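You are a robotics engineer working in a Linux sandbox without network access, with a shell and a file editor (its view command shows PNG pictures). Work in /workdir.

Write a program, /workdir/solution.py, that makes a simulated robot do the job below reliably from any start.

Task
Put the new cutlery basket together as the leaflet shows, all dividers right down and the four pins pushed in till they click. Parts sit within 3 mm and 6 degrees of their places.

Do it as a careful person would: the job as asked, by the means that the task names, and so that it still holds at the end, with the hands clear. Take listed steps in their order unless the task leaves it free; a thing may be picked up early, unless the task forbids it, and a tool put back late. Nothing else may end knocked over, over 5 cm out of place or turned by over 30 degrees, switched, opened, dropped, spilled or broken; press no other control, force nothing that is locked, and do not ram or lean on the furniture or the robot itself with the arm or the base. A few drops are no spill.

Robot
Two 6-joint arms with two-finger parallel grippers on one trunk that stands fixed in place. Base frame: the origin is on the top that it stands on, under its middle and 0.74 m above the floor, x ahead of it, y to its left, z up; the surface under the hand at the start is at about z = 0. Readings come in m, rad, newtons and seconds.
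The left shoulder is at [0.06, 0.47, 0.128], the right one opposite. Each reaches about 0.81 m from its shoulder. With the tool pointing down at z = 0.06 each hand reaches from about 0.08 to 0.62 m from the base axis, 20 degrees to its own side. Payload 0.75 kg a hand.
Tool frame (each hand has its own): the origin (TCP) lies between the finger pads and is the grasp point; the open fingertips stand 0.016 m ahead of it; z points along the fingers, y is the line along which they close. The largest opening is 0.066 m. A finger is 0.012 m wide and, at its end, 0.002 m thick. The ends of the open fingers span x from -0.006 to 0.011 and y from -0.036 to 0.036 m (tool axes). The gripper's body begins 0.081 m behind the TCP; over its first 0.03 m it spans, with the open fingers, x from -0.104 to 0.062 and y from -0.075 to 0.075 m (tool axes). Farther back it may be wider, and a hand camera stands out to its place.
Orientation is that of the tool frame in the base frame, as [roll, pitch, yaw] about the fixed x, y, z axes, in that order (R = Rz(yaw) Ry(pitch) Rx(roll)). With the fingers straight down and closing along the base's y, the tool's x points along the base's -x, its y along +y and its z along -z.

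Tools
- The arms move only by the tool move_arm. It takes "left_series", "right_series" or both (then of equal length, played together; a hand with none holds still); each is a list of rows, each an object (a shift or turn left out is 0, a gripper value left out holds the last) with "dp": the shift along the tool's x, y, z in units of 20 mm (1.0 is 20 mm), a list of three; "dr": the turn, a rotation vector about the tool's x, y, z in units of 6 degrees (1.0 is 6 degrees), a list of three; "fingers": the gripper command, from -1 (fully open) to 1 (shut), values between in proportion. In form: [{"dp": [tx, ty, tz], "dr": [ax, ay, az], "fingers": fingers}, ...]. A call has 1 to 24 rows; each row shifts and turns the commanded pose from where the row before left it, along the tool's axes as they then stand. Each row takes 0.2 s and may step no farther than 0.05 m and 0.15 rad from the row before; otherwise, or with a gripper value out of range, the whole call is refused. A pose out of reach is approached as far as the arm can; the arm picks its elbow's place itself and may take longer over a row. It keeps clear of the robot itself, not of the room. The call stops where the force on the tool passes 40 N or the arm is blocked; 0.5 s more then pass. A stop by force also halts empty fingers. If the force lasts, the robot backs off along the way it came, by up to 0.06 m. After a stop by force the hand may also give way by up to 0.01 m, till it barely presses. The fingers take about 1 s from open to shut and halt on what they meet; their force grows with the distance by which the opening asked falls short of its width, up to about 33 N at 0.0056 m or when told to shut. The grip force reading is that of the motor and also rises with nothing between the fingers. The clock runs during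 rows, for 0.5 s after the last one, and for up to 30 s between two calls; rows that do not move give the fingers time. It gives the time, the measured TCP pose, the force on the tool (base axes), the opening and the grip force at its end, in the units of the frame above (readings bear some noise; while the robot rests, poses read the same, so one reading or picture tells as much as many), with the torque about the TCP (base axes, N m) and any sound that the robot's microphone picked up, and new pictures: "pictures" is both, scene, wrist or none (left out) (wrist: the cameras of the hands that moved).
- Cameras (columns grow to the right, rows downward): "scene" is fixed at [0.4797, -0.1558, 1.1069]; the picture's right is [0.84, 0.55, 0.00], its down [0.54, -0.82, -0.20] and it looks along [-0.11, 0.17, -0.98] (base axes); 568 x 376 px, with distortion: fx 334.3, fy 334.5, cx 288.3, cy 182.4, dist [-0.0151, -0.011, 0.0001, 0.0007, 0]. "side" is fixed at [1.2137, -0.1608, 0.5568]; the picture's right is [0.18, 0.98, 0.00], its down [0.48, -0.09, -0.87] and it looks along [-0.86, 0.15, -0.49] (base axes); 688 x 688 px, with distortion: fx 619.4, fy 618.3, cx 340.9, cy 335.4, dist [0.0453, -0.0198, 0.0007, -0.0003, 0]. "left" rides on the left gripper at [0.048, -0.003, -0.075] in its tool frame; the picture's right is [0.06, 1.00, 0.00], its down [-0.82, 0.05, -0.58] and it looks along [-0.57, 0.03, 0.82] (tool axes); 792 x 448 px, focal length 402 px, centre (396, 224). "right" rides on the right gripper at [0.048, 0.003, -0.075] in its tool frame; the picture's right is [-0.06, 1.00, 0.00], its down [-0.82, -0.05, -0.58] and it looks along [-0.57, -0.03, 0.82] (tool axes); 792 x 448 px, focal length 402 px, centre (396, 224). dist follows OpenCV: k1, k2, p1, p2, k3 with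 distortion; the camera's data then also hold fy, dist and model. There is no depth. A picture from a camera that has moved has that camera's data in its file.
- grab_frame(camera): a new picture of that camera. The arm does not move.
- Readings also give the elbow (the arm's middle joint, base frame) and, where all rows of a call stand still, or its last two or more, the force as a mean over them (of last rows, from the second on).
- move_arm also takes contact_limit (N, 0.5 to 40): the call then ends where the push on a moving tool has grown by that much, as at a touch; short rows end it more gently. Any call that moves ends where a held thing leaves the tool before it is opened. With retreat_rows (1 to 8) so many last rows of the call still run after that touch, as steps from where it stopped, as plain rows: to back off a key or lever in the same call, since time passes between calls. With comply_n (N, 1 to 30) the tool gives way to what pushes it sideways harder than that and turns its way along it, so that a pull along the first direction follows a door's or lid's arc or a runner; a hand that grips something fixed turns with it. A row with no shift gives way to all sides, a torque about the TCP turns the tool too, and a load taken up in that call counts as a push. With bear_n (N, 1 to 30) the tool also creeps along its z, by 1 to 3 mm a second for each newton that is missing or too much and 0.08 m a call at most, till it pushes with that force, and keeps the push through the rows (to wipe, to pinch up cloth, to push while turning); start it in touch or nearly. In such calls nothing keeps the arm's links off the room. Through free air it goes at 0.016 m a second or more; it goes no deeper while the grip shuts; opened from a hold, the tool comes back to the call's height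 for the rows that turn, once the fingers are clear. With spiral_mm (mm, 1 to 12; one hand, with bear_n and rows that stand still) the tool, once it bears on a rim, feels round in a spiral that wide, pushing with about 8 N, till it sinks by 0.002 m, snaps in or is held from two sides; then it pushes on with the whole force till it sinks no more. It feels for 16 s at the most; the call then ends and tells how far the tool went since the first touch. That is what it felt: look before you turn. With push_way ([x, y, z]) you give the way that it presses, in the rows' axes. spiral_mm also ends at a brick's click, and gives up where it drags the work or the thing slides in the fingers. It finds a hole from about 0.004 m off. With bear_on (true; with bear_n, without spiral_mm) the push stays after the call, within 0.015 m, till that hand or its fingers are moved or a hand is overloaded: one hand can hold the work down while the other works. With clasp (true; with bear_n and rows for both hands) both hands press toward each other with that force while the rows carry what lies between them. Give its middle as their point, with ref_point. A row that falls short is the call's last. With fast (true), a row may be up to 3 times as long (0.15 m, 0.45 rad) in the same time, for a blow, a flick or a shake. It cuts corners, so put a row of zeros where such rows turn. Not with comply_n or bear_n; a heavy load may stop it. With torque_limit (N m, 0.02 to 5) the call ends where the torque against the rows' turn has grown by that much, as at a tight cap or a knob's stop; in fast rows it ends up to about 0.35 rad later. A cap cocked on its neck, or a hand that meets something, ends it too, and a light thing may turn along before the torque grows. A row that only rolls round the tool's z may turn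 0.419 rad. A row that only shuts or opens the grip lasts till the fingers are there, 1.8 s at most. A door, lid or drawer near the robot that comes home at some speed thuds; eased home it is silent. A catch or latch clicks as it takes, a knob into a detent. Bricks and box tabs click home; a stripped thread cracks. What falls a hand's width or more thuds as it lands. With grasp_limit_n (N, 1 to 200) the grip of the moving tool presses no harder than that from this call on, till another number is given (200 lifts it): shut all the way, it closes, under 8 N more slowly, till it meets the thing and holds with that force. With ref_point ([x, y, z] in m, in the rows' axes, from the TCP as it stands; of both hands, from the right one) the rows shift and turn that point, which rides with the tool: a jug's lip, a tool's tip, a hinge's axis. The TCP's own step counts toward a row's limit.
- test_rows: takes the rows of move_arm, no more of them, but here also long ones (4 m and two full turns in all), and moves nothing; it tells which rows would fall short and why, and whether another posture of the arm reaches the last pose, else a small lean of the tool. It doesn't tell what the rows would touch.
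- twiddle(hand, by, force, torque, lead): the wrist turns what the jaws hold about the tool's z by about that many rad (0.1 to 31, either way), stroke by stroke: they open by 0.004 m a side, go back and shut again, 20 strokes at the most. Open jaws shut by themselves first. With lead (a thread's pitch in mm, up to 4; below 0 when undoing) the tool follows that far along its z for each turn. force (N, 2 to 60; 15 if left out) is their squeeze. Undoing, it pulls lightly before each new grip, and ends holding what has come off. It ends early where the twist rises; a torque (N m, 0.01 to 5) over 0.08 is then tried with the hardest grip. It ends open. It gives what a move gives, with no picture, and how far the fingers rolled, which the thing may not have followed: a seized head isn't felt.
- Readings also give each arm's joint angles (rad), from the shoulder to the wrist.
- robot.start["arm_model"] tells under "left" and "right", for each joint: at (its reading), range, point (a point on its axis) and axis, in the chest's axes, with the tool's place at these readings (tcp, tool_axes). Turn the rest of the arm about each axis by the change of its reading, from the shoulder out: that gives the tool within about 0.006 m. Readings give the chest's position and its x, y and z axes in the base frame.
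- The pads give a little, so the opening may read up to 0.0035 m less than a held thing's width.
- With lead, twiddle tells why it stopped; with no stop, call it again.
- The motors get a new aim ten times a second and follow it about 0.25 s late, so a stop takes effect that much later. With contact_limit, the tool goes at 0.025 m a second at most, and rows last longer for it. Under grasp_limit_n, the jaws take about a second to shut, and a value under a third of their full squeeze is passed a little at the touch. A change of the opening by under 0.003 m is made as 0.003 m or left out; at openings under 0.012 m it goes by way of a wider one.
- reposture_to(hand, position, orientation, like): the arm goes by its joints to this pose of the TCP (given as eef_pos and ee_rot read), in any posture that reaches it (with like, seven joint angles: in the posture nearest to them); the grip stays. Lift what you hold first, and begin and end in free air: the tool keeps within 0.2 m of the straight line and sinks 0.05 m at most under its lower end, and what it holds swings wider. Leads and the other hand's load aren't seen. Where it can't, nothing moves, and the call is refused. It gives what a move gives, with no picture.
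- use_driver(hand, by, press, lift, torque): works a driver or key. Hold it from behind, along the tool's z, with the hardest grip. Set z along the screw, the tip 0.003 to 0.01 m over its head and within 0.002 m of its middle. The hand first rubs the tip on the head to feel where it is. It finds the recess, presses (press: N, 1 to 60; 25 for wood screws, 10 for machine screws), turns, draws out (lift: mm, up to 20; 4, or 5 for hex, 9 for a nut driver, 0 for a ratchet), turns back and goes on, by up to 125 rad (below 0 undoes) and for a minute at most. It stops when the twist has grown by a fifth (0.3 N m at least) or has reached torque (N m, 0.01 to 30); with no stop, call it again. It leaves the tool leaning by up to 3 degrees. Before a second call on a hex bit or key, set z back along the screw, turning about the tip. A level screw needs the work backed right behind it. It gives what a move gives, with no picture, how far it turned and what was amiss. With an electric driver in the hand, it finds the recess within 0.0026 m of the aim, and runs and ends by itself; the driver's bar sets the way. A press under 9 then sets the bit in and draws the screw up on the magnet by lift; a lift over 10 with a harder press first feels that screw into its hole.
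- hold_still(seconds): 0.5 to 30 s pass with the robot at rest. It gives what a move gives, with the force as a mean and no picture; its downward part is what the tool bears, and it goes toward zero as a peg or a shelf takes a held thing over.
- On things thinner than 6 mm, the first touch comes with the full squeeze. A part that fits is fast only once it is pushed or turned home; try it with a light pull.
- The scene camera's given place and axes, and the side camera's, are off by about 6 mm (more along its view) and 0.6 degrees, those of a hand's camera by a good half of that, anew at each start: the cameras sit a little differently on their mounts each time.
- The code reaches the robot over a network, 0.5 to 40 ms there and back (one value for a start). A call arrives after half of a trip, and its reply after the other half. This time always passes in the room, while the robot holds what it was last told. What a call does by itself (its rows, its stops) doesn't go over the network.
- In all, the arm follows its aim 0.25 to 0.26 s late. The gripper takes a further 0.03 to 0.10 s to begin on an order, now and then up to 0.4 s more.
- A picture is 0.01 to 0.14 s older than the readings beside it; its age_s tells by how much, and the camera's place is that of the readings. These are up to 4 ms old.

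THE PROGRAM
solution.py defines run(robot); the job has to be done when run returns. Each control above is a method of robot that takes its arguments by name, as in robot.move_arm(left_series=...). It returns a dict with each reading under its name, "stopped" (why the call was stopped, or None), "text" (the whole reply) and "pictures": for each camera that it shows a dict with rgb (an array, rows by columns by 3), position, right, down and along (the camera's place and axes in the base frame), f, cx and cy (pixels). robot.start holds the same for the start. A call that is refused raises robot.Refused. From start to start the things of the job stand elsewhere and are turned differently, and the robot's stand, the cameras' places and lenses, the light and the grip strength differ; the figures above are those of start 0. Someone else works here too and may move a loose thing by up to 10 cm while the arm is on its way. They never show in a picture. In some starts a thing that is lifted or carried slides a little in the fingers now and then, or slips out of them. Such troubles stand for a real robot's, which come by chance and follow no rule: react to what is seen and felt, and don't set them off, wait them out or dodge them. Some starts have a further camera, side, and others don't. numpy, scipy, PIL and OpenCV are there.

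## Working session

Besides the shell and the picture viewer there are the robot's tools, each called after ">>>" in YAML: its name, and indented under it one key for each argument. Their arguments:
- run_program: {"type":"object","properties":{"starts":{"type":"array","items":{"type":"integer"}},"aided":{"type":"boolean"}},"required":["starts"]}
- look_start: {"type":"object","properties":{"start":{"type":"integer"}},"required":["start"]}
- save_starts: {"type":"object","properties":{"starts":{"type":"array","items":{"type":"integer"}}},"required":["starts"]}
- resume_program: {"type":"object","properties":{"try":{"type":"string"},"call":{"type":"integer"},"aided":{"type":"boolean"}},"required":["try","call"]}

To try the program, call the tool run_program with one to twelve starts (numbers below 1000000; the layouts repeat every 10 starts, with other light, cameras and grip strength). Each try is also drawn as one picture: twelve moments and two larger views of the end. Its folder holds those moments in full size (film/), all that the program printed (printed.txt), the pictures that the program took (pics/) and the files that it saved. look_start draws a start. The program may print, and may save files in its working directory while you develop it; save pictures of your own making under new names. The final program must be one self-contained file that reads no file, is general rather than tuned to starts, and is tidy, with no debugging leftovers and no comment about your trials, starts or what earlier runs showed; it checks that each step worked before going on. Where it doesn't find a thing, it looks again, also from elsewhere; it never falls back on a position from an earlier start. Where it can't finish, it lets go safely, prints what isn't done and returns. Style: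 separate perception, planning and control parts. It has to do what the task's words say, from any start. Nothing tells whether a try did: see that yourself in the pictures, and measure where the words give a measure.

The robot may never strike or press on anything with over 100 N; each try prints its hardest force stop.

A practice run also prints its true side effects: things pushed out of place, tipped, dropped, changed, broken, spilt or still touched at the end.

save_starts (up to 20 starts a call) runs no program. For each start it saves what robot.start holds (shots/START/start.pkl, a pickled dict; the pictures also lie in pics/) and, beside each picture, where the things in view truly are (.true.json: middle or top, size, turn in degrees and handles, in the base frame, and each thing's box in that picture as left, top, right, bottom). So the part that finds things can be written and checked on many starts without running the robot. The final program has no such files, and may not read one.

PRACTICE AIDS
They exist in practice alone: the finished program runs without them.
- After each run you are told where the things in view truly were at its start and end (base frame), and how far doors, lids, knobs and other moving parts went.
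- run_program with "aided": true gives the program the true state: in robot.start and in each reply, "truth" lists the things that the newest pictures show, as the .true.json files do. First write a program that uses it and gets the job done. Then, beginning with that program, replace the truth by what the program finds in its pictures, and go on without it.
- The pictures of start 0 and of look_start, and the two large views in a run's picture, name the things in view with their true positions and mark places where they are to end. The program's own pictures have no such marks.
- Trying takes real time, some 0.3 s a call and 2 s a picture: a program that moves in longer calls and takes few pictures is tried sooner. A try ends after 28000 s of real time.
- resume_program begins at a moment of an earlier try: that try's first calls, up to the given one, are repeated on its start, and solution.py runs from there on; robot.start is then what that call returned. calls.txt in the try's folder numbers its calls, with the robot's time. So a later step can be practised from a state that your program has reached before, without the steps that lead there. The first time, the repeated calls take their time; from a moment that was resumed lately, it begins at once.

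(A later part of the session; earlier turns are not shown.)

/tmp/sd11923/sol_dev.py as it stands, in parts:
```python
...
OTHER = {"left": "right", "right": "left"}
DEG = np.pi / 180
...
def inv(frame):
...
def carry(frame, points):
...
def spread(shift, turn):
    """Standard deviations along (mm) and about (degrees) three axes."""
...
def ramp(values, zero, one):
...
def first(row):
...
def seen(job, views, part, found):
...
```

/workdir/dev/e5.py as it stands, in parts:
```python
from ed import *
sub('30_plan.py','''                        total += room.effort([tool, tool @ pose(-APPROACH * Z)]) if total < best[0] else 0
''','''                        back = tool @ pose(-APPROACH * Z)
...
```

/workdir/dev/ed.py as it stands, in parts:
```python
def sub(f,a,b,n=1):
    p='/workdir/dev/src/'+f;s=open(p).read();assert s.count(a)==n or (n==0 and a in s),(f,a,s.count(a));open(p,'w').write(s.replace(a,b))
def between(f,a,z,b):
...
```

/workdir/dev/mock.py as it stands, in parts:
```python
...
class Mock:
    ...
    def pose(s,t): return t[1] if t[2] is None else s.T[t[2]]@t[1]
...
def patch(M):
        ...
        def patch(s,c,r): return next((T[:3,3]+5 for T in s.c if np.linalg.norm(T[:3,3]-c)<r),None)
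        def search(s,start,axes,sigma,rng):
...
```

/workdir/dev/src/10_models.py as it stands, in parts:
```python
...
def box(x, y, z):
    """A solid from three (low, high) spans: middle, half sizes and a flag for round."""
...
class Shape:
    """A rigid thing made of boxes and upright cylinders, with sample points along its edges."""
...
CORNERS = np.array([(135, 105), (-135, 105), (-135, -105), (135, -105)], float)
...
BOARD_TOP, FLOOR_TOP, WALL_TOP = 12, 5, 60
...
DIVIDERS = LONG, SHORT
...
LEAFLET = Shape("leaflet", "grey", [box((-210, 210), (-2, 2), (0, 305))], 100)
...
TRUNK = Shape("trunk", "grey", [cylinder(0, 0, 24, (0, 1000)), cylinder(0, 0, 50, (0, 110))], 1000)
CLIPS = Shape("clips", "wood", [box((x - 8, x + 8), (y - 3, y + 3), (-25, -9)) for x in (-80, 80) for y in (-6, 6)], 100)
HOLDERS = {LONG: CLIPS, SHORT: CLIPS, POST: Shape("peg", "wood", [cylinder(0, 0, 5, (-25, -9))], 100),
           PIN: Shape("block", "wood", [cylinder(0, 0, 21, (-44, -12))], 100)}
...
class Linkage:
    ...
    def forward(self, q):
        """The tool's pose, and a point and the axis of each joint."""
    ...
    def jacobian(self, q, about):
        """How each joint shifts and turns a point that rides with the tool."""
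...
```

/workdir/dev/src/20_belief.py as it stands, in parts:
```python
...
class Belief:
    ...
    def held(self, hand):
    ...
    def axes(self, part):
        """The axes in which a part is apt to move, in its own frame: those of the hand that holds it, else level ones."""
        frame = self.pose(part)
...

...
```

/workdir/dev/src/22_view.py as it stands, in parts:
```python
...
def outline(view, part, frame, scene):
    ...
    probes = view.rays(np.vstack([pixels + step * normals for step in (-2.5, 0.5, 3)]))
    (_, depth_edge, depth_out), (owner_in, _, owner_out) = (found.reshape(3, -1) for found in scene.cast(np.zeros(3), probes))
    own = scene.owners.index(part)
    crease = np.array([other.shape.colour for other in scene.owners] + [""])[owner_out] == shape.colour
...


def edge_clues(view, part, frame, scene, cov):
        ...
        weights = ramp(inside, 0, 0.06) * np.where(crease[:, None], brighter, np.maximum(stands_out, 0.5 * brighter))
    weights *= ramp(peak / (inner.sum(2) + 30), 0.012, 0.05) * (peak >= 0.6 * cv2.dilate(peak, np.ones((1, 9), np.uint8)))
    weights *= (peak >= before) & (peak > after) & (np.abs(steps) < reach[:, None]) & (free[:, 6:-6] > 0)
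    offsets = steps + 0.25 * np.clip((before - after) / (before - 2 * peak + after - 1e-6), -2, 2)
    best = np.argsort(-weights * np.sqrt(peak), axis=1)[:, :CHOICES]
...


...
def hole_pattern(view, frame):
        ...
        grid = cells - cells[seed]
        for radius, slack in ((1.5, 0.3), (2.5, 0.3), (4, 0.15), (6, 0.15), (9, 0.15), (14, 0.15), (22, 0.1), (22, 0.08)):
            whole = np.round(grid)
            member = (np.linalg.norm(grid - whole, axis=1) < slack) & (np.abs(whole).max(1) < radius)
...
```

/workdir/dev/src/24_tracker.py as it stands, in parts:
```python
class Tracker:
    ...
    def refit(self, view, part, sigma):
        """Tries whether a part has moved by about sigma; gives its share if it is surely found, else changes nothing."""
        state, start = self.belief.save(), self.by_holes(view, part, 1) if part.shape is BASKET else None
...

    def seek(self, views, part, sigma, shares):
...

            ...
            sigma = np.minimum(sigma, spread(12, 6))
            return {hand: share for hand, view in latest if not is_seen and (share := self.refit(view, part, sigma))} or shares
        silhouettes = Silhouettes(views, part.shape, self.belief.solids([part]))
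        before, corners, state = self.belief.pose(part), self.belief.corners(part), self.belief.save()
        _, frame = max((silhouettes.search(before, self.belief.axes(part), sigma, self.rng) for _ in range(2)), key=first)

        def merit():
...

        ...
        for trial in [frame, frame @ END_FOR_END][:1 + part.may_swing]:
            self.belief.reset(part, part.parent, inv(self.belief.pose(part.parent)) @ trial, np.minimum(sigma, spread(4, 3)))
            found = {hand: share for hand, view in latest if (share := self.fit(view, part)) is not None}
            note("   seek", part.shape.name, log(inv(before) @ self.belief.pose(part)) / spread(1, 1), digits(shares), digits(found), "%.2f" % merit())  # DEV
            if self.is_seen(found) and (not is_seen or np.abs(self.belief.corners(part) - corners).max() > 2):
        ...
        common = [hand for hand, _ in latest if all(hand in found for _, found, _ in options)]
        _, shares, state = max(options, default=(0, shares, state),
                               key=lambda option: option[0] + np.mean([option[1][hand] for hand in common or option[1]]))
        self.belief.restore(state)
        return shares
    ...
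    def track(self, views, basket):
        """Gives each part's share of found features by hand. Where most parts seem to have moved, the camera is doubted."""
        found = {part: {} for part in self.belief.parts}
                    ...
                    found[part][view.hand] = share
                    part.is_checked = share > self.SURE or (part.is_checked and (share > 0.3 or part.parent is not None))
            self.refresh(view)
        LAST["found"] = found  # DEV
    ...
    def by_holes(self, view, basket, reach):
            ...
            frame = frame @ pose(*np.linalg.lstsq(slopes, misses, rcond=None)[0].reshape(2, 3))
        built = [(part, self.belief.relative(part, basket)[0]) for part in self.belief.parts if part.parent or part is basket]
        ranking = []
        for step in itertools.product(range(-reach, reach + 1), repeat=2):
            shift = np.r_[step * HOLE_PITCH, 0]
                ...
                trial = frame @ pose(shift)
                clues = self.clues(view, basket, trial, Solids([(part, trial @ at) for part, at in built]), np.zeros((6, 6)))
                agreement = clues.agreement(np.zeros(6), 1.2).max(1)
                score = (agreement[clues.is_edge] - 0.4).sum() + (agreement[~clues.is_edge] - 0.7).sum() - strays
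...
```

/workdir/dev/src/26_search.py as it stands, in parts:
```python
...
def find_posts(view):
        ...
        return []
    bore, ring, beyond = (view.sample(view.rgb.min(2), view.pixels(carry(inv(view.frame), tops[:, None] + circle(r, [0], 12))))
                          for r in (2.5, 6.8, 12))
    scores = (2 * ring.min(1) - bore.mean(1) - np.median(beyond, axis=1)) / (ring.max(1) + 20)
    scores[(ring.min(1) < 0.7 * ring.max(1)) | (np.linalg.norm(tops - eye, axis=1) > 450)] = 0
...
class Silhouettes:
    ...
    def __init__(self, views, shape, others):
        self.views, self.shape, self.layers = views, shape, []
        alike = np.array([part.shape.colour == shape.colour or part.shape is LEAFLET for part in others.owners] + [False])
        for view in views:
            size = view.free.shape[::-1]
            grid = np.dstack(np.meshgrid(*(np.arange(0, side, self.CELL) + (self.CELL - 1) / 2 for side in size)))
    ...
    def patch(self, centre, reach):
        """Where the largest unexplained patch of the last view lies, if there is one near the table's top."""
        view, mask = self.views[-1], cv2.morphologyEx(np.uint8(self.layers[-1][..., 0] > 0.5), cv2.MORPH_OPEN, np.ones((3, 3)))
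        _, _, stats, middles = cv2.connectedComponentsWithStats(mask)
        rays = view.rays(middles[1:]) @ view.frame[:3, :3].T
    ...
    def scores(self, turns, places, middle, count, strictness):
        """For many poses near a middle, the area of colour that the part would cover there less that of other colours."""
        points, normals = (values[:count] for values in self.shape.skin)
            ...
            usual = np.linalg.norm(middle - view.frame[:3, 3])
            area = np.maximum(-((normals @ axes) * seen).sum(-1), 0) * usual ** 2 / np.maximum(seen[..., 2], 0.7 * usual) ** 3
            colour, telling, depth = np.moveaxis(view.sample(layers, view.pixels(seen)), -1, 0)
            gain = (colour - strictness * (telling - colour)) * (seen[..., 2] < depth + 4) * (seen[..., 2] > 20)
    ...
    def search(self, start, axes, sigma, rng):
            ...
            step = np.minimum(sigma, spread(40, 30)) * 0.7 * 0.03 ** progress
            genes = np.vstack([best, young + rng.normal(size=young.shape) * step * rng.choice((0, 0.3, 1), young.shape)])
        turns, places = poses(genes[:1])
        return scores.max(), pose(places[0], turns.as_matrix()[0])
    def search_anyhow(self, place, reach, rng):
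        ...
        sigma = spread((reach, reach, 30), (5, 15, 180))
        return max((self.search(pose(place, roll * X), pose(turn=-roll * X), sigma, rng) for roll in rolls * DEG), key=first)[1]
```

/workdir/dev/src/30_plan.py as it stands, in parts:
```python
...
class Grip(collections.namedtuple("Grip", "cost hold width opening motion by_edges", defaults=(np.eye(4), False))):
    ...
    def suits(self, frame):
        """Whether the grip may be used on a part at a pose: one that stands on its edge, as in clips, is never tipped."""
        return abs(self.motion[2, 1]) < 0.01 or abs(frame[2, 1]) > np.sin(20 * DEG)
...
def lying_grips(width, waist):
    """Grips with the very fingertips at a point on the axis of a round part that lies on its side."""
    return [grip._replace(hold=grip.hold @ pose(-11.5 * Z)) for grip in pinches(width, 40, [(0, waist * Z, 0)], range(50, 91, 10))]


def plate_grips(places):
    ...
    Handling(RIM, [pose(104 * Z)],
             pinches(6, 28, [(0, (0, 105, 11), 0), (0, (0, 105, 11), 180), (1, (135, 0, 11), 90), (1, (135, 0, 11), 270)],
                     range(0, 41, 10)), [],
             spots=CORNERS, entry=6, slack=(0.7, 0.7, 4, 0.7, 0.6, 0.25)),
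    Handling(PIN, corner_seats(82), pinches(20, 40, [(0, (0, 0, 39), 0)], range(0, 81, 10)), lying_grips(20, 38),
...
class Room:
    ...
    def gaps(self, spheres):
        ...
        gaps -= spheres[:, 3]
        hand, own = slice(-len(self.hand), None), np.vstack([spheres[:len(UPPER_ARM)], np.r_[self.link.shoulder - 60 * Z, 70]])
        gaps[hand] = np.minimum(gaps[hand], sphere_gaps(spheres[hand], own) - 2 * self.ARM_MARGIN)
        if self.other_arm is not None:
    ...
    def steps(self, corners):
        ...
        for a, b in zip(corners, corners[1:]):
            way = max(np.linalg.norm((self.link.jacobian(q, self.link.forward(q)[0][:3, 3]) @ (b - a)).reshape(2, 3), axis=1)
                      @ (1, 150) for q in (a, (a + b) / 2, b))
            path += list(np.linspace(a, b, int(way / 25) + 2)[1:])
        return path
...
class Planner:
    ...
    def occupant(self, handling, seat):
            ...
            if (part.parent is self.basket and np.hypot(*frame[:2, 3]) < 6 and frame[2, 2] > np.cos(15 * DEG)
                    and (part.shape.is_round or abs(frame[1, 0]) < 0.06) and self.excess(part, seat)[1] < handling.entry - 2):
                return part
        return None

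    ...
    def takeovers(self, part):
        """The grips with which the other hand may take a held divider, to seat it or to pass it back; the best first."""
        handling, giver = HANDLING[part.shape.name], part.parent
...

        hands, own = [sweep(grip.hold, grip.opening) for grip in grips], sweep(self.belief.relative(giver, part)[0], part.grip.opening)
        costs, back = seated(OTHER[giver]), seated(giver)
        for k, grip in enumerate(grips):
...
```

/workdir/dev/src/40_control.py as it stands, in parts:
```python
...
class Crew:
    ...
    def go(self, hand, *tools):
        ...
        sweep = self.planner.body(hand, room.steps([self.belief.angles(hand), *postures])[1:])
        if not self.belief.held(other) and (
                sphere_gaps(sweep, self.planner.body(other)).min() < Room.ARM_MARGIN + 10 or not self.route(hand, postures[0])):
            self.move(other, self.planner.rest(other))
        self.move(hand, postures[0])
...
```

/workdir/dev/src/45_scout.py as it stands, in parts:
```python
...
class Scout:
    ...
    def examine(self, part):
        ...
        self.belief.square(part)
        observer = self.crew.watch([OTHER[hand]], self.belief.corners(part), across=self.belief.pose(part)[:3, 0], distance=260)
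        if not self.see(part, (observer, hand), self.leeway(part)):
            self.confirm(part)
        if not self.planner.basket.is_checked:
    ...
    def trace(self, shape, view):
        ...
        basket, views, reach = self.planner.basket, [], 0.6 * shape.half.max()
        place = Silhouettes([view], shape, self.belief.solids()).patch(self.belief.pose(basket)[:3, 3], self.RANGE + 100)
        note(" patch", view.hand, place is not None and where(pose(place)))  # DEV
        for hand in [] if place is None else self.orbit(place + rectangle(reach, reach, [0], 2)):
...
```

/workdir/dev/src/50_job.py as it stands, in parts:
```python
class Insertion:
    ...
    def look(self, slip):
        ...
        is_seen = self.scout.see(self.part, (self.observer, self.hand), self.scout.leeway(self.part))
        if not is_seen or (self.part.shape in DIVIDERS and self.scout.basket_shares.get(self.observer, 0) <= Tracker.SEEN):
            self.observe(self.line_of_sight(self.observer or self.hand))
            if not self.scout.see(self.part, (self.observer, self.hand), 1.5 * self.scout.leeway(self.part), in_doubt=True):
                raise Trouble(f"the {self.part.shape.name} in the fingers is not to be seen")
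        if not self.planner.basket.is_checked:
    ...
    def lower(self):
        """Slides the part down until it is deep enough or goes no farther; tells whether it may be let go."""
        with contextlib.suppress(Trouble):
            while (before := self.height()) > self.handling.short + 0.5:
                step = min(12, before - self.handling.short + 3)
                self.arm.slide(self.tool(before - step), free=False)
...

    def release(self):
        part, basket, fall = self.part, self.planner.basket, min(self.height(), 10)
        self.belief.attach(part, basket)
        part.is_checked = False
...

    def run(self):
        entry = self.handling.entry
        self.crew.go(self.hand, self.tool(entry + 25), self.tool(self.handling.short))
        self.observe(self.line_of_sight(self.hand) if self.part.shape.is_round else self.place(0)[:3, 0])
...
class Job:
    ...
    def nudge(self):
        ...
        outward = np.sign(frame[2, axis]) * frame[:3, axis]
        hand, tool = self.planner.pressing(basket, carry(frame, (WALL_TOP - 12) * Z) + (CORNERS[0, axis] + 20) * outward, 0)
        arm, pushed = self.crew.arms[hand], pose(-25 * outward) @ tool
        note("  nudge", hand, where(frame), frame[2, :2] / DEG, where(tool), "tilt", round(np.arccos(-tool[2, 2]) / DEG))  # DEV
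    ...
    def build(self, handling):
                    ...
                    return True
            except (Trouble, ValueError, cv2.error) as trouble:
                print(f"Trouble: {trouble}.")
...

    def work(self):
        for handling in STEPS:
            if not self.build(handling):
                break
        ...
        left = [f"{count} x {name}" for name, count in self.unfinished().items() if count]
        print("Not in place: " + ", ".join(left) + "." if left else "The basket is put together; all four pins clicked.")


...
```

```bash
cd /workdir/dev && cat > /tmp/e.py <<'EOF'
import sys; sys.path.insert(0,'/workdir/dev')
from ed import *
sub('10_models.py','''CLIPS = Shape("clips", "wood", [box((x - 8, x + 8), (y - 3, y + 3), (-25, -9)) for x in (-80, 80) for y in (-6, 6)], 100)''',
'''CLIPS = Shape("clips", "wood",
              [box((x - 8, x + 8), (y - 3, y + 3), (-25, -9)) for x in (-80, 80) for y in (-6, 6)], 100)''')
sub('20_belief.py','''"""The axes in which a part is apt to move, in its own frame: those of the hand that holds it, else level ones."""''',
'''"""The axes in which a part is apt to move, in its own frame: the holding hand's, else level ones."""''')
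sub('22_view.py','''    (_, depth_edge, depth_out), (owner_in, _, owner_out) = (found.reshape(3, -1) for found in scene.cast(np.zeros(3), probes))
''','''    depths, owners = scene.cast(np.zeros(3), probes)
    (_, depth_edge, depth_out), (owner_in, _, owner_out) = depths.reshape(3, -1), owners.reshape(3, -1)
''')
sub('22_view.py','''    weights *= ramp(peak / (inner.sum(2) + 30), 0.012, 0.05) * (peak >= 0.6 * cv2.dilate(peak, np.ones((1, 9), np.uint8)))
''','''    weights *= ramp(peak / (inner.sum(2) + 30), 0.012, 0.05)
    weights *= peak >= 0.6 * cv2.dilate(peak, np.ones((1, 9), np.uint8))
''')
sub('22_view.py','''        for radius, slack in ((1.5, 0.3), (2.5, 0.3), (4, 0.15), (6, 0.15), (9, 0.15), (14, 0.15), (22, 0.1), (22, 0.08)):
''','''        for radius, slack in zip((1.5, 2.5, 4, 6, 9, 14, 22, 22), (0.3, 0.3, 0.15, 0.15, 0.15, 0.15, 0.1, 0.08)):
''')
sub('24_tracker.py','''"""Tries whether a part has moved by about sigma; gives its share if it is surely found, else changes nothing."""''',
'''"""Tries whether a part has moved by about sigma; gives its share if that is sure, else changes nothing."""''')
sub('24_tracker.py','''            return {hand: share for hand, view in latest if not is_seen and (share := self.refit(view, part, sigma))} or shares
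''','''            found = {hand: share for hand, view in latest if not is_seen and (share := self.refit(view, part, sigma))}
            return found or shares
''')
sub('24_tracker.py','''        _, frame = max((silhouettes.search(before, self.belief.axes(part), sigma, self.rng) for _ in range(2)), key=first)
''','''        axes = self.belief.axes(part)
        _, frame = max((silhouettes.search(before, axes, sigma, self.rng) for _ in range(2)), key=first)
''')
sub('24_tracker.py','''            self.belief.reset(part, part.parent, inv(self.belief.pose(part.parent)) @ trial, np.minimum(sigma, spread(4, 3)))
''','''            self.belief.reset(part, part.parent, inv(self.belief.pose(part.parent)) @ trial,
                              np.minimum(sigma, spread(4, 3)))
''')
sub('24_tracker.py','''        _, shares, state = max(options, default=(0, shares, state),
                               key=lambda option: option[0] + np.mean([option[1][hand] for hand in common or option[1]]))
''','''        ranking = [(bonus + np.mean([found[hand] for hand in common or found]), found, saved)
                   for bonus, found, saved in options]
        _, shares, state = max(ranking, key=first, default=(0, shares, state))
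''')
sub('24_tracker.py','''"""Gives each part's share of found features by hand. Where most parts seem to have moved, the camera is doubted."""''',
'''"""Gives each part's share of found features by hand. Where most seem to have moved, the camera is doubted."""''')
sub('24_tracker.py','''                    part.is_checked = share > self.SURE or (part.is_checked and (share > 0.3 or part.parent is not None))
''','''                    stays = part.is_checked and (share > 0.3 or part.parent is not None)
                    part.is_checked = share > self.SURE or stays
''')
sub('24_tracker.py','''        built = [(part, self.belief.relative(part, basket)[0]) for part in self.belief.parts if part.parent or part is basket]
''','''        built = [(part, self.belief.relative(part, basket)[0])
                 for part in self.belief.parts if part.parent or part is basket]
''')
sub('24_tracker.py','''                clues = self.clues(view, basket, trial, Solids([(part, trial @ at) for part, at in built]), np.zeros((6, 6)))
''','''                scene = Solids([(part, trial @ at) for part, at in built])
                clues = self.clues(view, basket, trial, scene, np.zeros((6, 6)))
''')
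sub('26_search.py','''    bore, ring, beyond = (view.sample(view.rgb.min(2), view.pixels(carry(inv(view.frame), tops[:, None] + circle(r, [0], 12))))
                          for r in (2.5, 6.8, 12))
''','''    circles = [carry(inv(view.frame), tops[:, None] + circle(radius, [0], 12)) for radius in (2.5, 6.8, 12)]
    bore, ring, beyond = (view.sample(view.rgb.min(2), view.pixels(points)) for points in circles)
''')
sub('26_search.py','''        alike = np.array([part.shape.colour == shape.colour or part.shape is LEAFLET for part in others.owners] + [False])
''','''        alike = np.array([part.shape.colour == shape.colour or part.shape is LEAFLET for part in others.owners]
                         + [False])
''')
sub('26_search.py','''        view, mask = self.views[-1], cv2.morphologyEx(np.uint8(self.layers[-1][..., 0] > 0.5), cv2.MORPH_OPEN, np.ones((3, 3)))
''','''        view = self.views[-1]
        mask = cv2.morphologyEx(np.uint8(self.layers[-1][..., 0] > 0.5), cv2.MORPH_OPEN, np.ones((3, 3)))
''')
sub('26_search.py','''"""For many poses near a middle, the area of colour that the part would cover there less that of other colours."""''',
'''"""For many poses near a middle, the area of its colour that the part would cover, less that of others."""''')
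sub('26_search.py','''            area = np.maximum(-((normals @ axes) * seen).sum(-1), 0) * usual ** 2 / np.maximum(seen[..., 2], 0.7 * usual) ** 3
''','''            facing = np.maximum(-((normals @ axes) * seen).sum(-1), 0)
            area = facing * usual ** 2 / np.maximum(seen[..., 2], 0.7 * usual) ** 3
''')
sub('26_search.py','''            genes = np.vstack([best, young + rng.normal(size=young.shape) * step * rng.choice((0, 0.3, 1), young.shape)])
''','''            changes = rng.normal(size=young.shape) * step * rng.choice((0, 0.3, 1), young.shape)
            genes = np.vstack([best, young + changes])
''')
sub('26_search.py','''        return max((self.search(pose(place, roll * X), pose(turn=-roll * X), sigma, rng) for roll in rolls * DEG), key=first)[1]''',
'''        trials = [self.search(pose(place, roll * X), pose(turn=-roll * X), sigma, rng) for roll in rolls * DEG]
        return max(trials, key=first)[1]''')
sub('30_plan.py','''"""Whether the grip may be used on a part at a pose: one that stands on its edge, as in clips, is never tipped."""''',
'''"""Whether the grip may be used on a part at a pose: a divider on its edge, as in clips, is never tipped."""''')
sub('30_plan.py','''    return [grip._replace(hold=grip.hold @ pose(-11.5 * Z)) for grip in pinches(width, 40, [(0, waist * Z, 0)], range(50, 91, 10))]
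''','''    return [grip._replace(hold=grip.hold @ pose(-11.5 * Z))
            for grip in pinches(width, 40, [(0, waist * Z, 0)], range(50, 91, 10))]
''')
sub('30_plan.py','''             pinches(6, 28, [(0, (0, 105, 11), 0), (0, (0, 105, 11), 180), (1, (135, 0, 11), 90), (1, (135, 0, 11), 270)],
                     range(0, 41, 10)), [],
''','''             pinches(6, 28, [(0, (0, 105, 11), 0), (0, (0, 105, 11), 180),
                             (1, (135, 0, 11), 90), (1, (135, 0, 11), 270)], range(0, 41, 10)), [],
''')
sub('30_plan.py','''        hand, own = slice(-len(self.hand), None), np.vstack([spheres[:len(UPPER_ARM)], np.r_[self.link.shoulder - 60 * Z, 70]])
''','''        hand = slice(-len(self.hand), None)
        own = np.vstack([spheres[:len(UPPER_ARM)], np.r_[self.link.shoulder - 60 * Z, 70]])
''')
sub('30_plan.py','''            way = max(np.linalg.norm((self.link.jacobian(q, self.link.forward(q)[0][:3, 3]) @ (b - a)).reshape(2, 3), axis=1)
                      @ (1, 150) for q in (a, (a + b) / 2, b))
''','''            motions = [self.link.jacobian(q, self.link.forward(q)[0][:3, 3]) @ (b - a) for q in (a, (a + b) / 2, b)]
            way = max(np.linalg.norm(motion.reshape(2, 3), axis=1) @ (1, 150) for motion in motions)
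''')
sub('30_plan.py','''                    and (part.shape.is_round or abs(frame[1, 0]) < 0.06) and self.excess(part, seat)[1] < handling.entry - 2):
''','''                    and (part.shape.is_round or abs(frame[1, 0]) < 0.06)
                    and self.excess(part, seat)[1] < handling.entry - 2):
''')
sub('30_plan.py','''"""The grips with which the other hand may take a held divider, to seat it or to pass it back; the best first."""''',
'''"""The grips with which the other hand may take a held divider, to seat it or pass it back; the best first."""''')
sub('30_plan.py','''        hands, own = [sweep(grip.hold, grip.opening) for grip in grips], sweep(self.belief.relative(giver, part)[0], part.grip.opening)
''','''        hands = [sweep(grip.hold, grip.opening) for grip in grips]
        own = sweep(self.belief.relative(giver, part)[0], part.grip.opening)
''')
sub('40_control.py','''        with contextlib.suppress(Trouble):
            self.call(self.robot.move_arm, **{self.hand + "_series": [{"fingers": 1 - 2 * opening / self.FULL_OPENING}]})
''','''        row = {"fingers": 1 - 2 * opening / self.FULL_OPENING}
        with contextlib.suppress(Trouble):
            self.call(self.robot.move_arm, **{self.hand + "_series": [row]})
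''')
sub('40_control.py','''        if not self.belief.held(other) and (
                sphere_gaps(sweep, self.planner.body(other)).min() < Room.ARM_MARGIN + 10 or not self.route(hand, postures[0])):
''','''        is_near = sphere_gaps(sweep, self.planner.body(other)).min() < Room.ARM_MARGIN + 10
        if not self.belief.held(other) and (is_near or not self.route(hand, postures[0])):
''')
sub('45_scout.py','''        observer = self.crew.watch([OTHER[hand]], self.belief.corners(part), across=self.belief.pose(part)[:3, 0], distance=260)
''','''        observer = self.crew.watch([OTHER[hand]], self.belief.corners(part), across=self.belief.pose(part)[:3, 0],
                                   distance=260)
''')
sub('45_scout.py','''        place = Silhouettes([view], shape, self.belief.solids()).patch(self.belief.pose(basket)[:3, 3], self.RANGE + 100)
''','''        middle = self.belief.pose(basket)[:3, 3]
        place = Silhouettes([view], shape, self.belief.solids()).patch(middle, self.RANGE + 100)
''')
sub('50_job.py','''        if not is_seen or (self.part.shape in DIVIDERS and self.scout.basket_shares.get(self.observer, 0) <= Tracker.SEEN):
            self.observe(self.line_of_sight(self.observer or self.hand))
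            if not self.scout.see(self.part, (self.observer, self.hand), 1.5 * self.scout.leeway(self.part), in_doubt=True):
''','''        shows_basket = self.scout.basket_shares.get(self.observer, 0) > Tracker.SEEN
        if not is_seen or (self.part.shape in DIVIDERS and not shows_basket):
            self.observe(self.line_of_sight(self.observer or self.hand))
            wider = 1.5 * self.scout.leeway(self.part)
            if not self.scout.see(self.part, (self.observer, self.hand), wider, in_doubt=True):
''')
sub('50_job.py','''        hand, tool = self.planner.pressing(basket, carry(frame, (WALL_TOP - 12) * Z) + (CORNERS[0, axis] + 20) * outward, 0)
''','''        spot = carry(frame, (WALL_TOP - 12) * Z) + (CORNERS[0, axis] + 20) * outward
        hand, tool = self.planner.pressing(basket, spot, 0)
''')
sub('50_job.py','''        print("Not in place: " + ", ".join(left) + "." if left else "The basket is put together; all four pins clicked.")
''','''        print(f"Not in place: {', '.join(left)}." if left else "The basket is put together; all four pins clicked.")
''')
sub('50_job.py','''    def release(self):
''','''    def release(self):
        """Lets go of the part and looks where it has come to rest."""
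''')
sub('50_job.py','''    def run(self):
''','''    def run(self):
        """Tries the part in; where it does not go in, lifts it, looks from elsewhere and aims a little aside."""
''')
sub('50_job.py','''    def work(self):
''','''    def work(self):
        """Does the steps in their order for as long as they succeed, clears the hands and reports."""
''')
sub('50_job.py','''except (Trouble, ValueError, cv2.error) as trouble:''','''except (Trouble, ValueError, LookupError, cv2.error) as trouble:''')
sub('50_job.py','''    CARRIED, MOVED, TOUCHED = spread((2, 0.3, 2), (1, 3, 0.5)), spread((0.3, 0.1, 0.3), (0.1, 0.3, 0.1)), \\
        spread((1, 0.3, 1), (1, 2, 0.5))  # how far the part may have shifted in the fingers
''','''    # How far the part may have shifted in the fingers.
    CARRIED = spread((2, 0.3, 2), (1, 3, 0.5))
    MOVED = spread((0.3, 0.1, 0.3), (0.1, 0.3, 0.1))
    TOUCHED = spread((1, 0.3, 1), (1, 2, 0.5))
''')
EOF
python3 /tmp/e.py && cd /workdir && python3 dev/build.py final && python3 dev/lint.py | cut -c1-200 && cd dev && time LOUD= python3 mock.py 1 2>&1 | tail -4 | cut -c1-200
```

```text
2589 lines 136116 chars; longest 120 over 120: 0
unused globals ['run']
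unused attrs set()
no doc ['__init__', '__init__', '__init__', '__init__', 'remove_part', '__init__', '__init__', '__init__', '__init__', '__init__', 'measure']
['    def in_open(self, points):', '        return self.in_open(frame[None, :3, 3])[0] and gap > -3 * part.is_astray', '        unseen = np.vstack([unseen[self.planner.in_open(unseen)]]', '           
The basket is put together; all four pins clicked.
515   move right 22 (-307,293,358|-21) 340
real	0m52.429s
user	0m49.449s
sys	0m0.627s
```

```bash
cd /workdir && cp -r dev/src dev/old/src_031 && python3 dev/build.py
```

```text
(no output)
```

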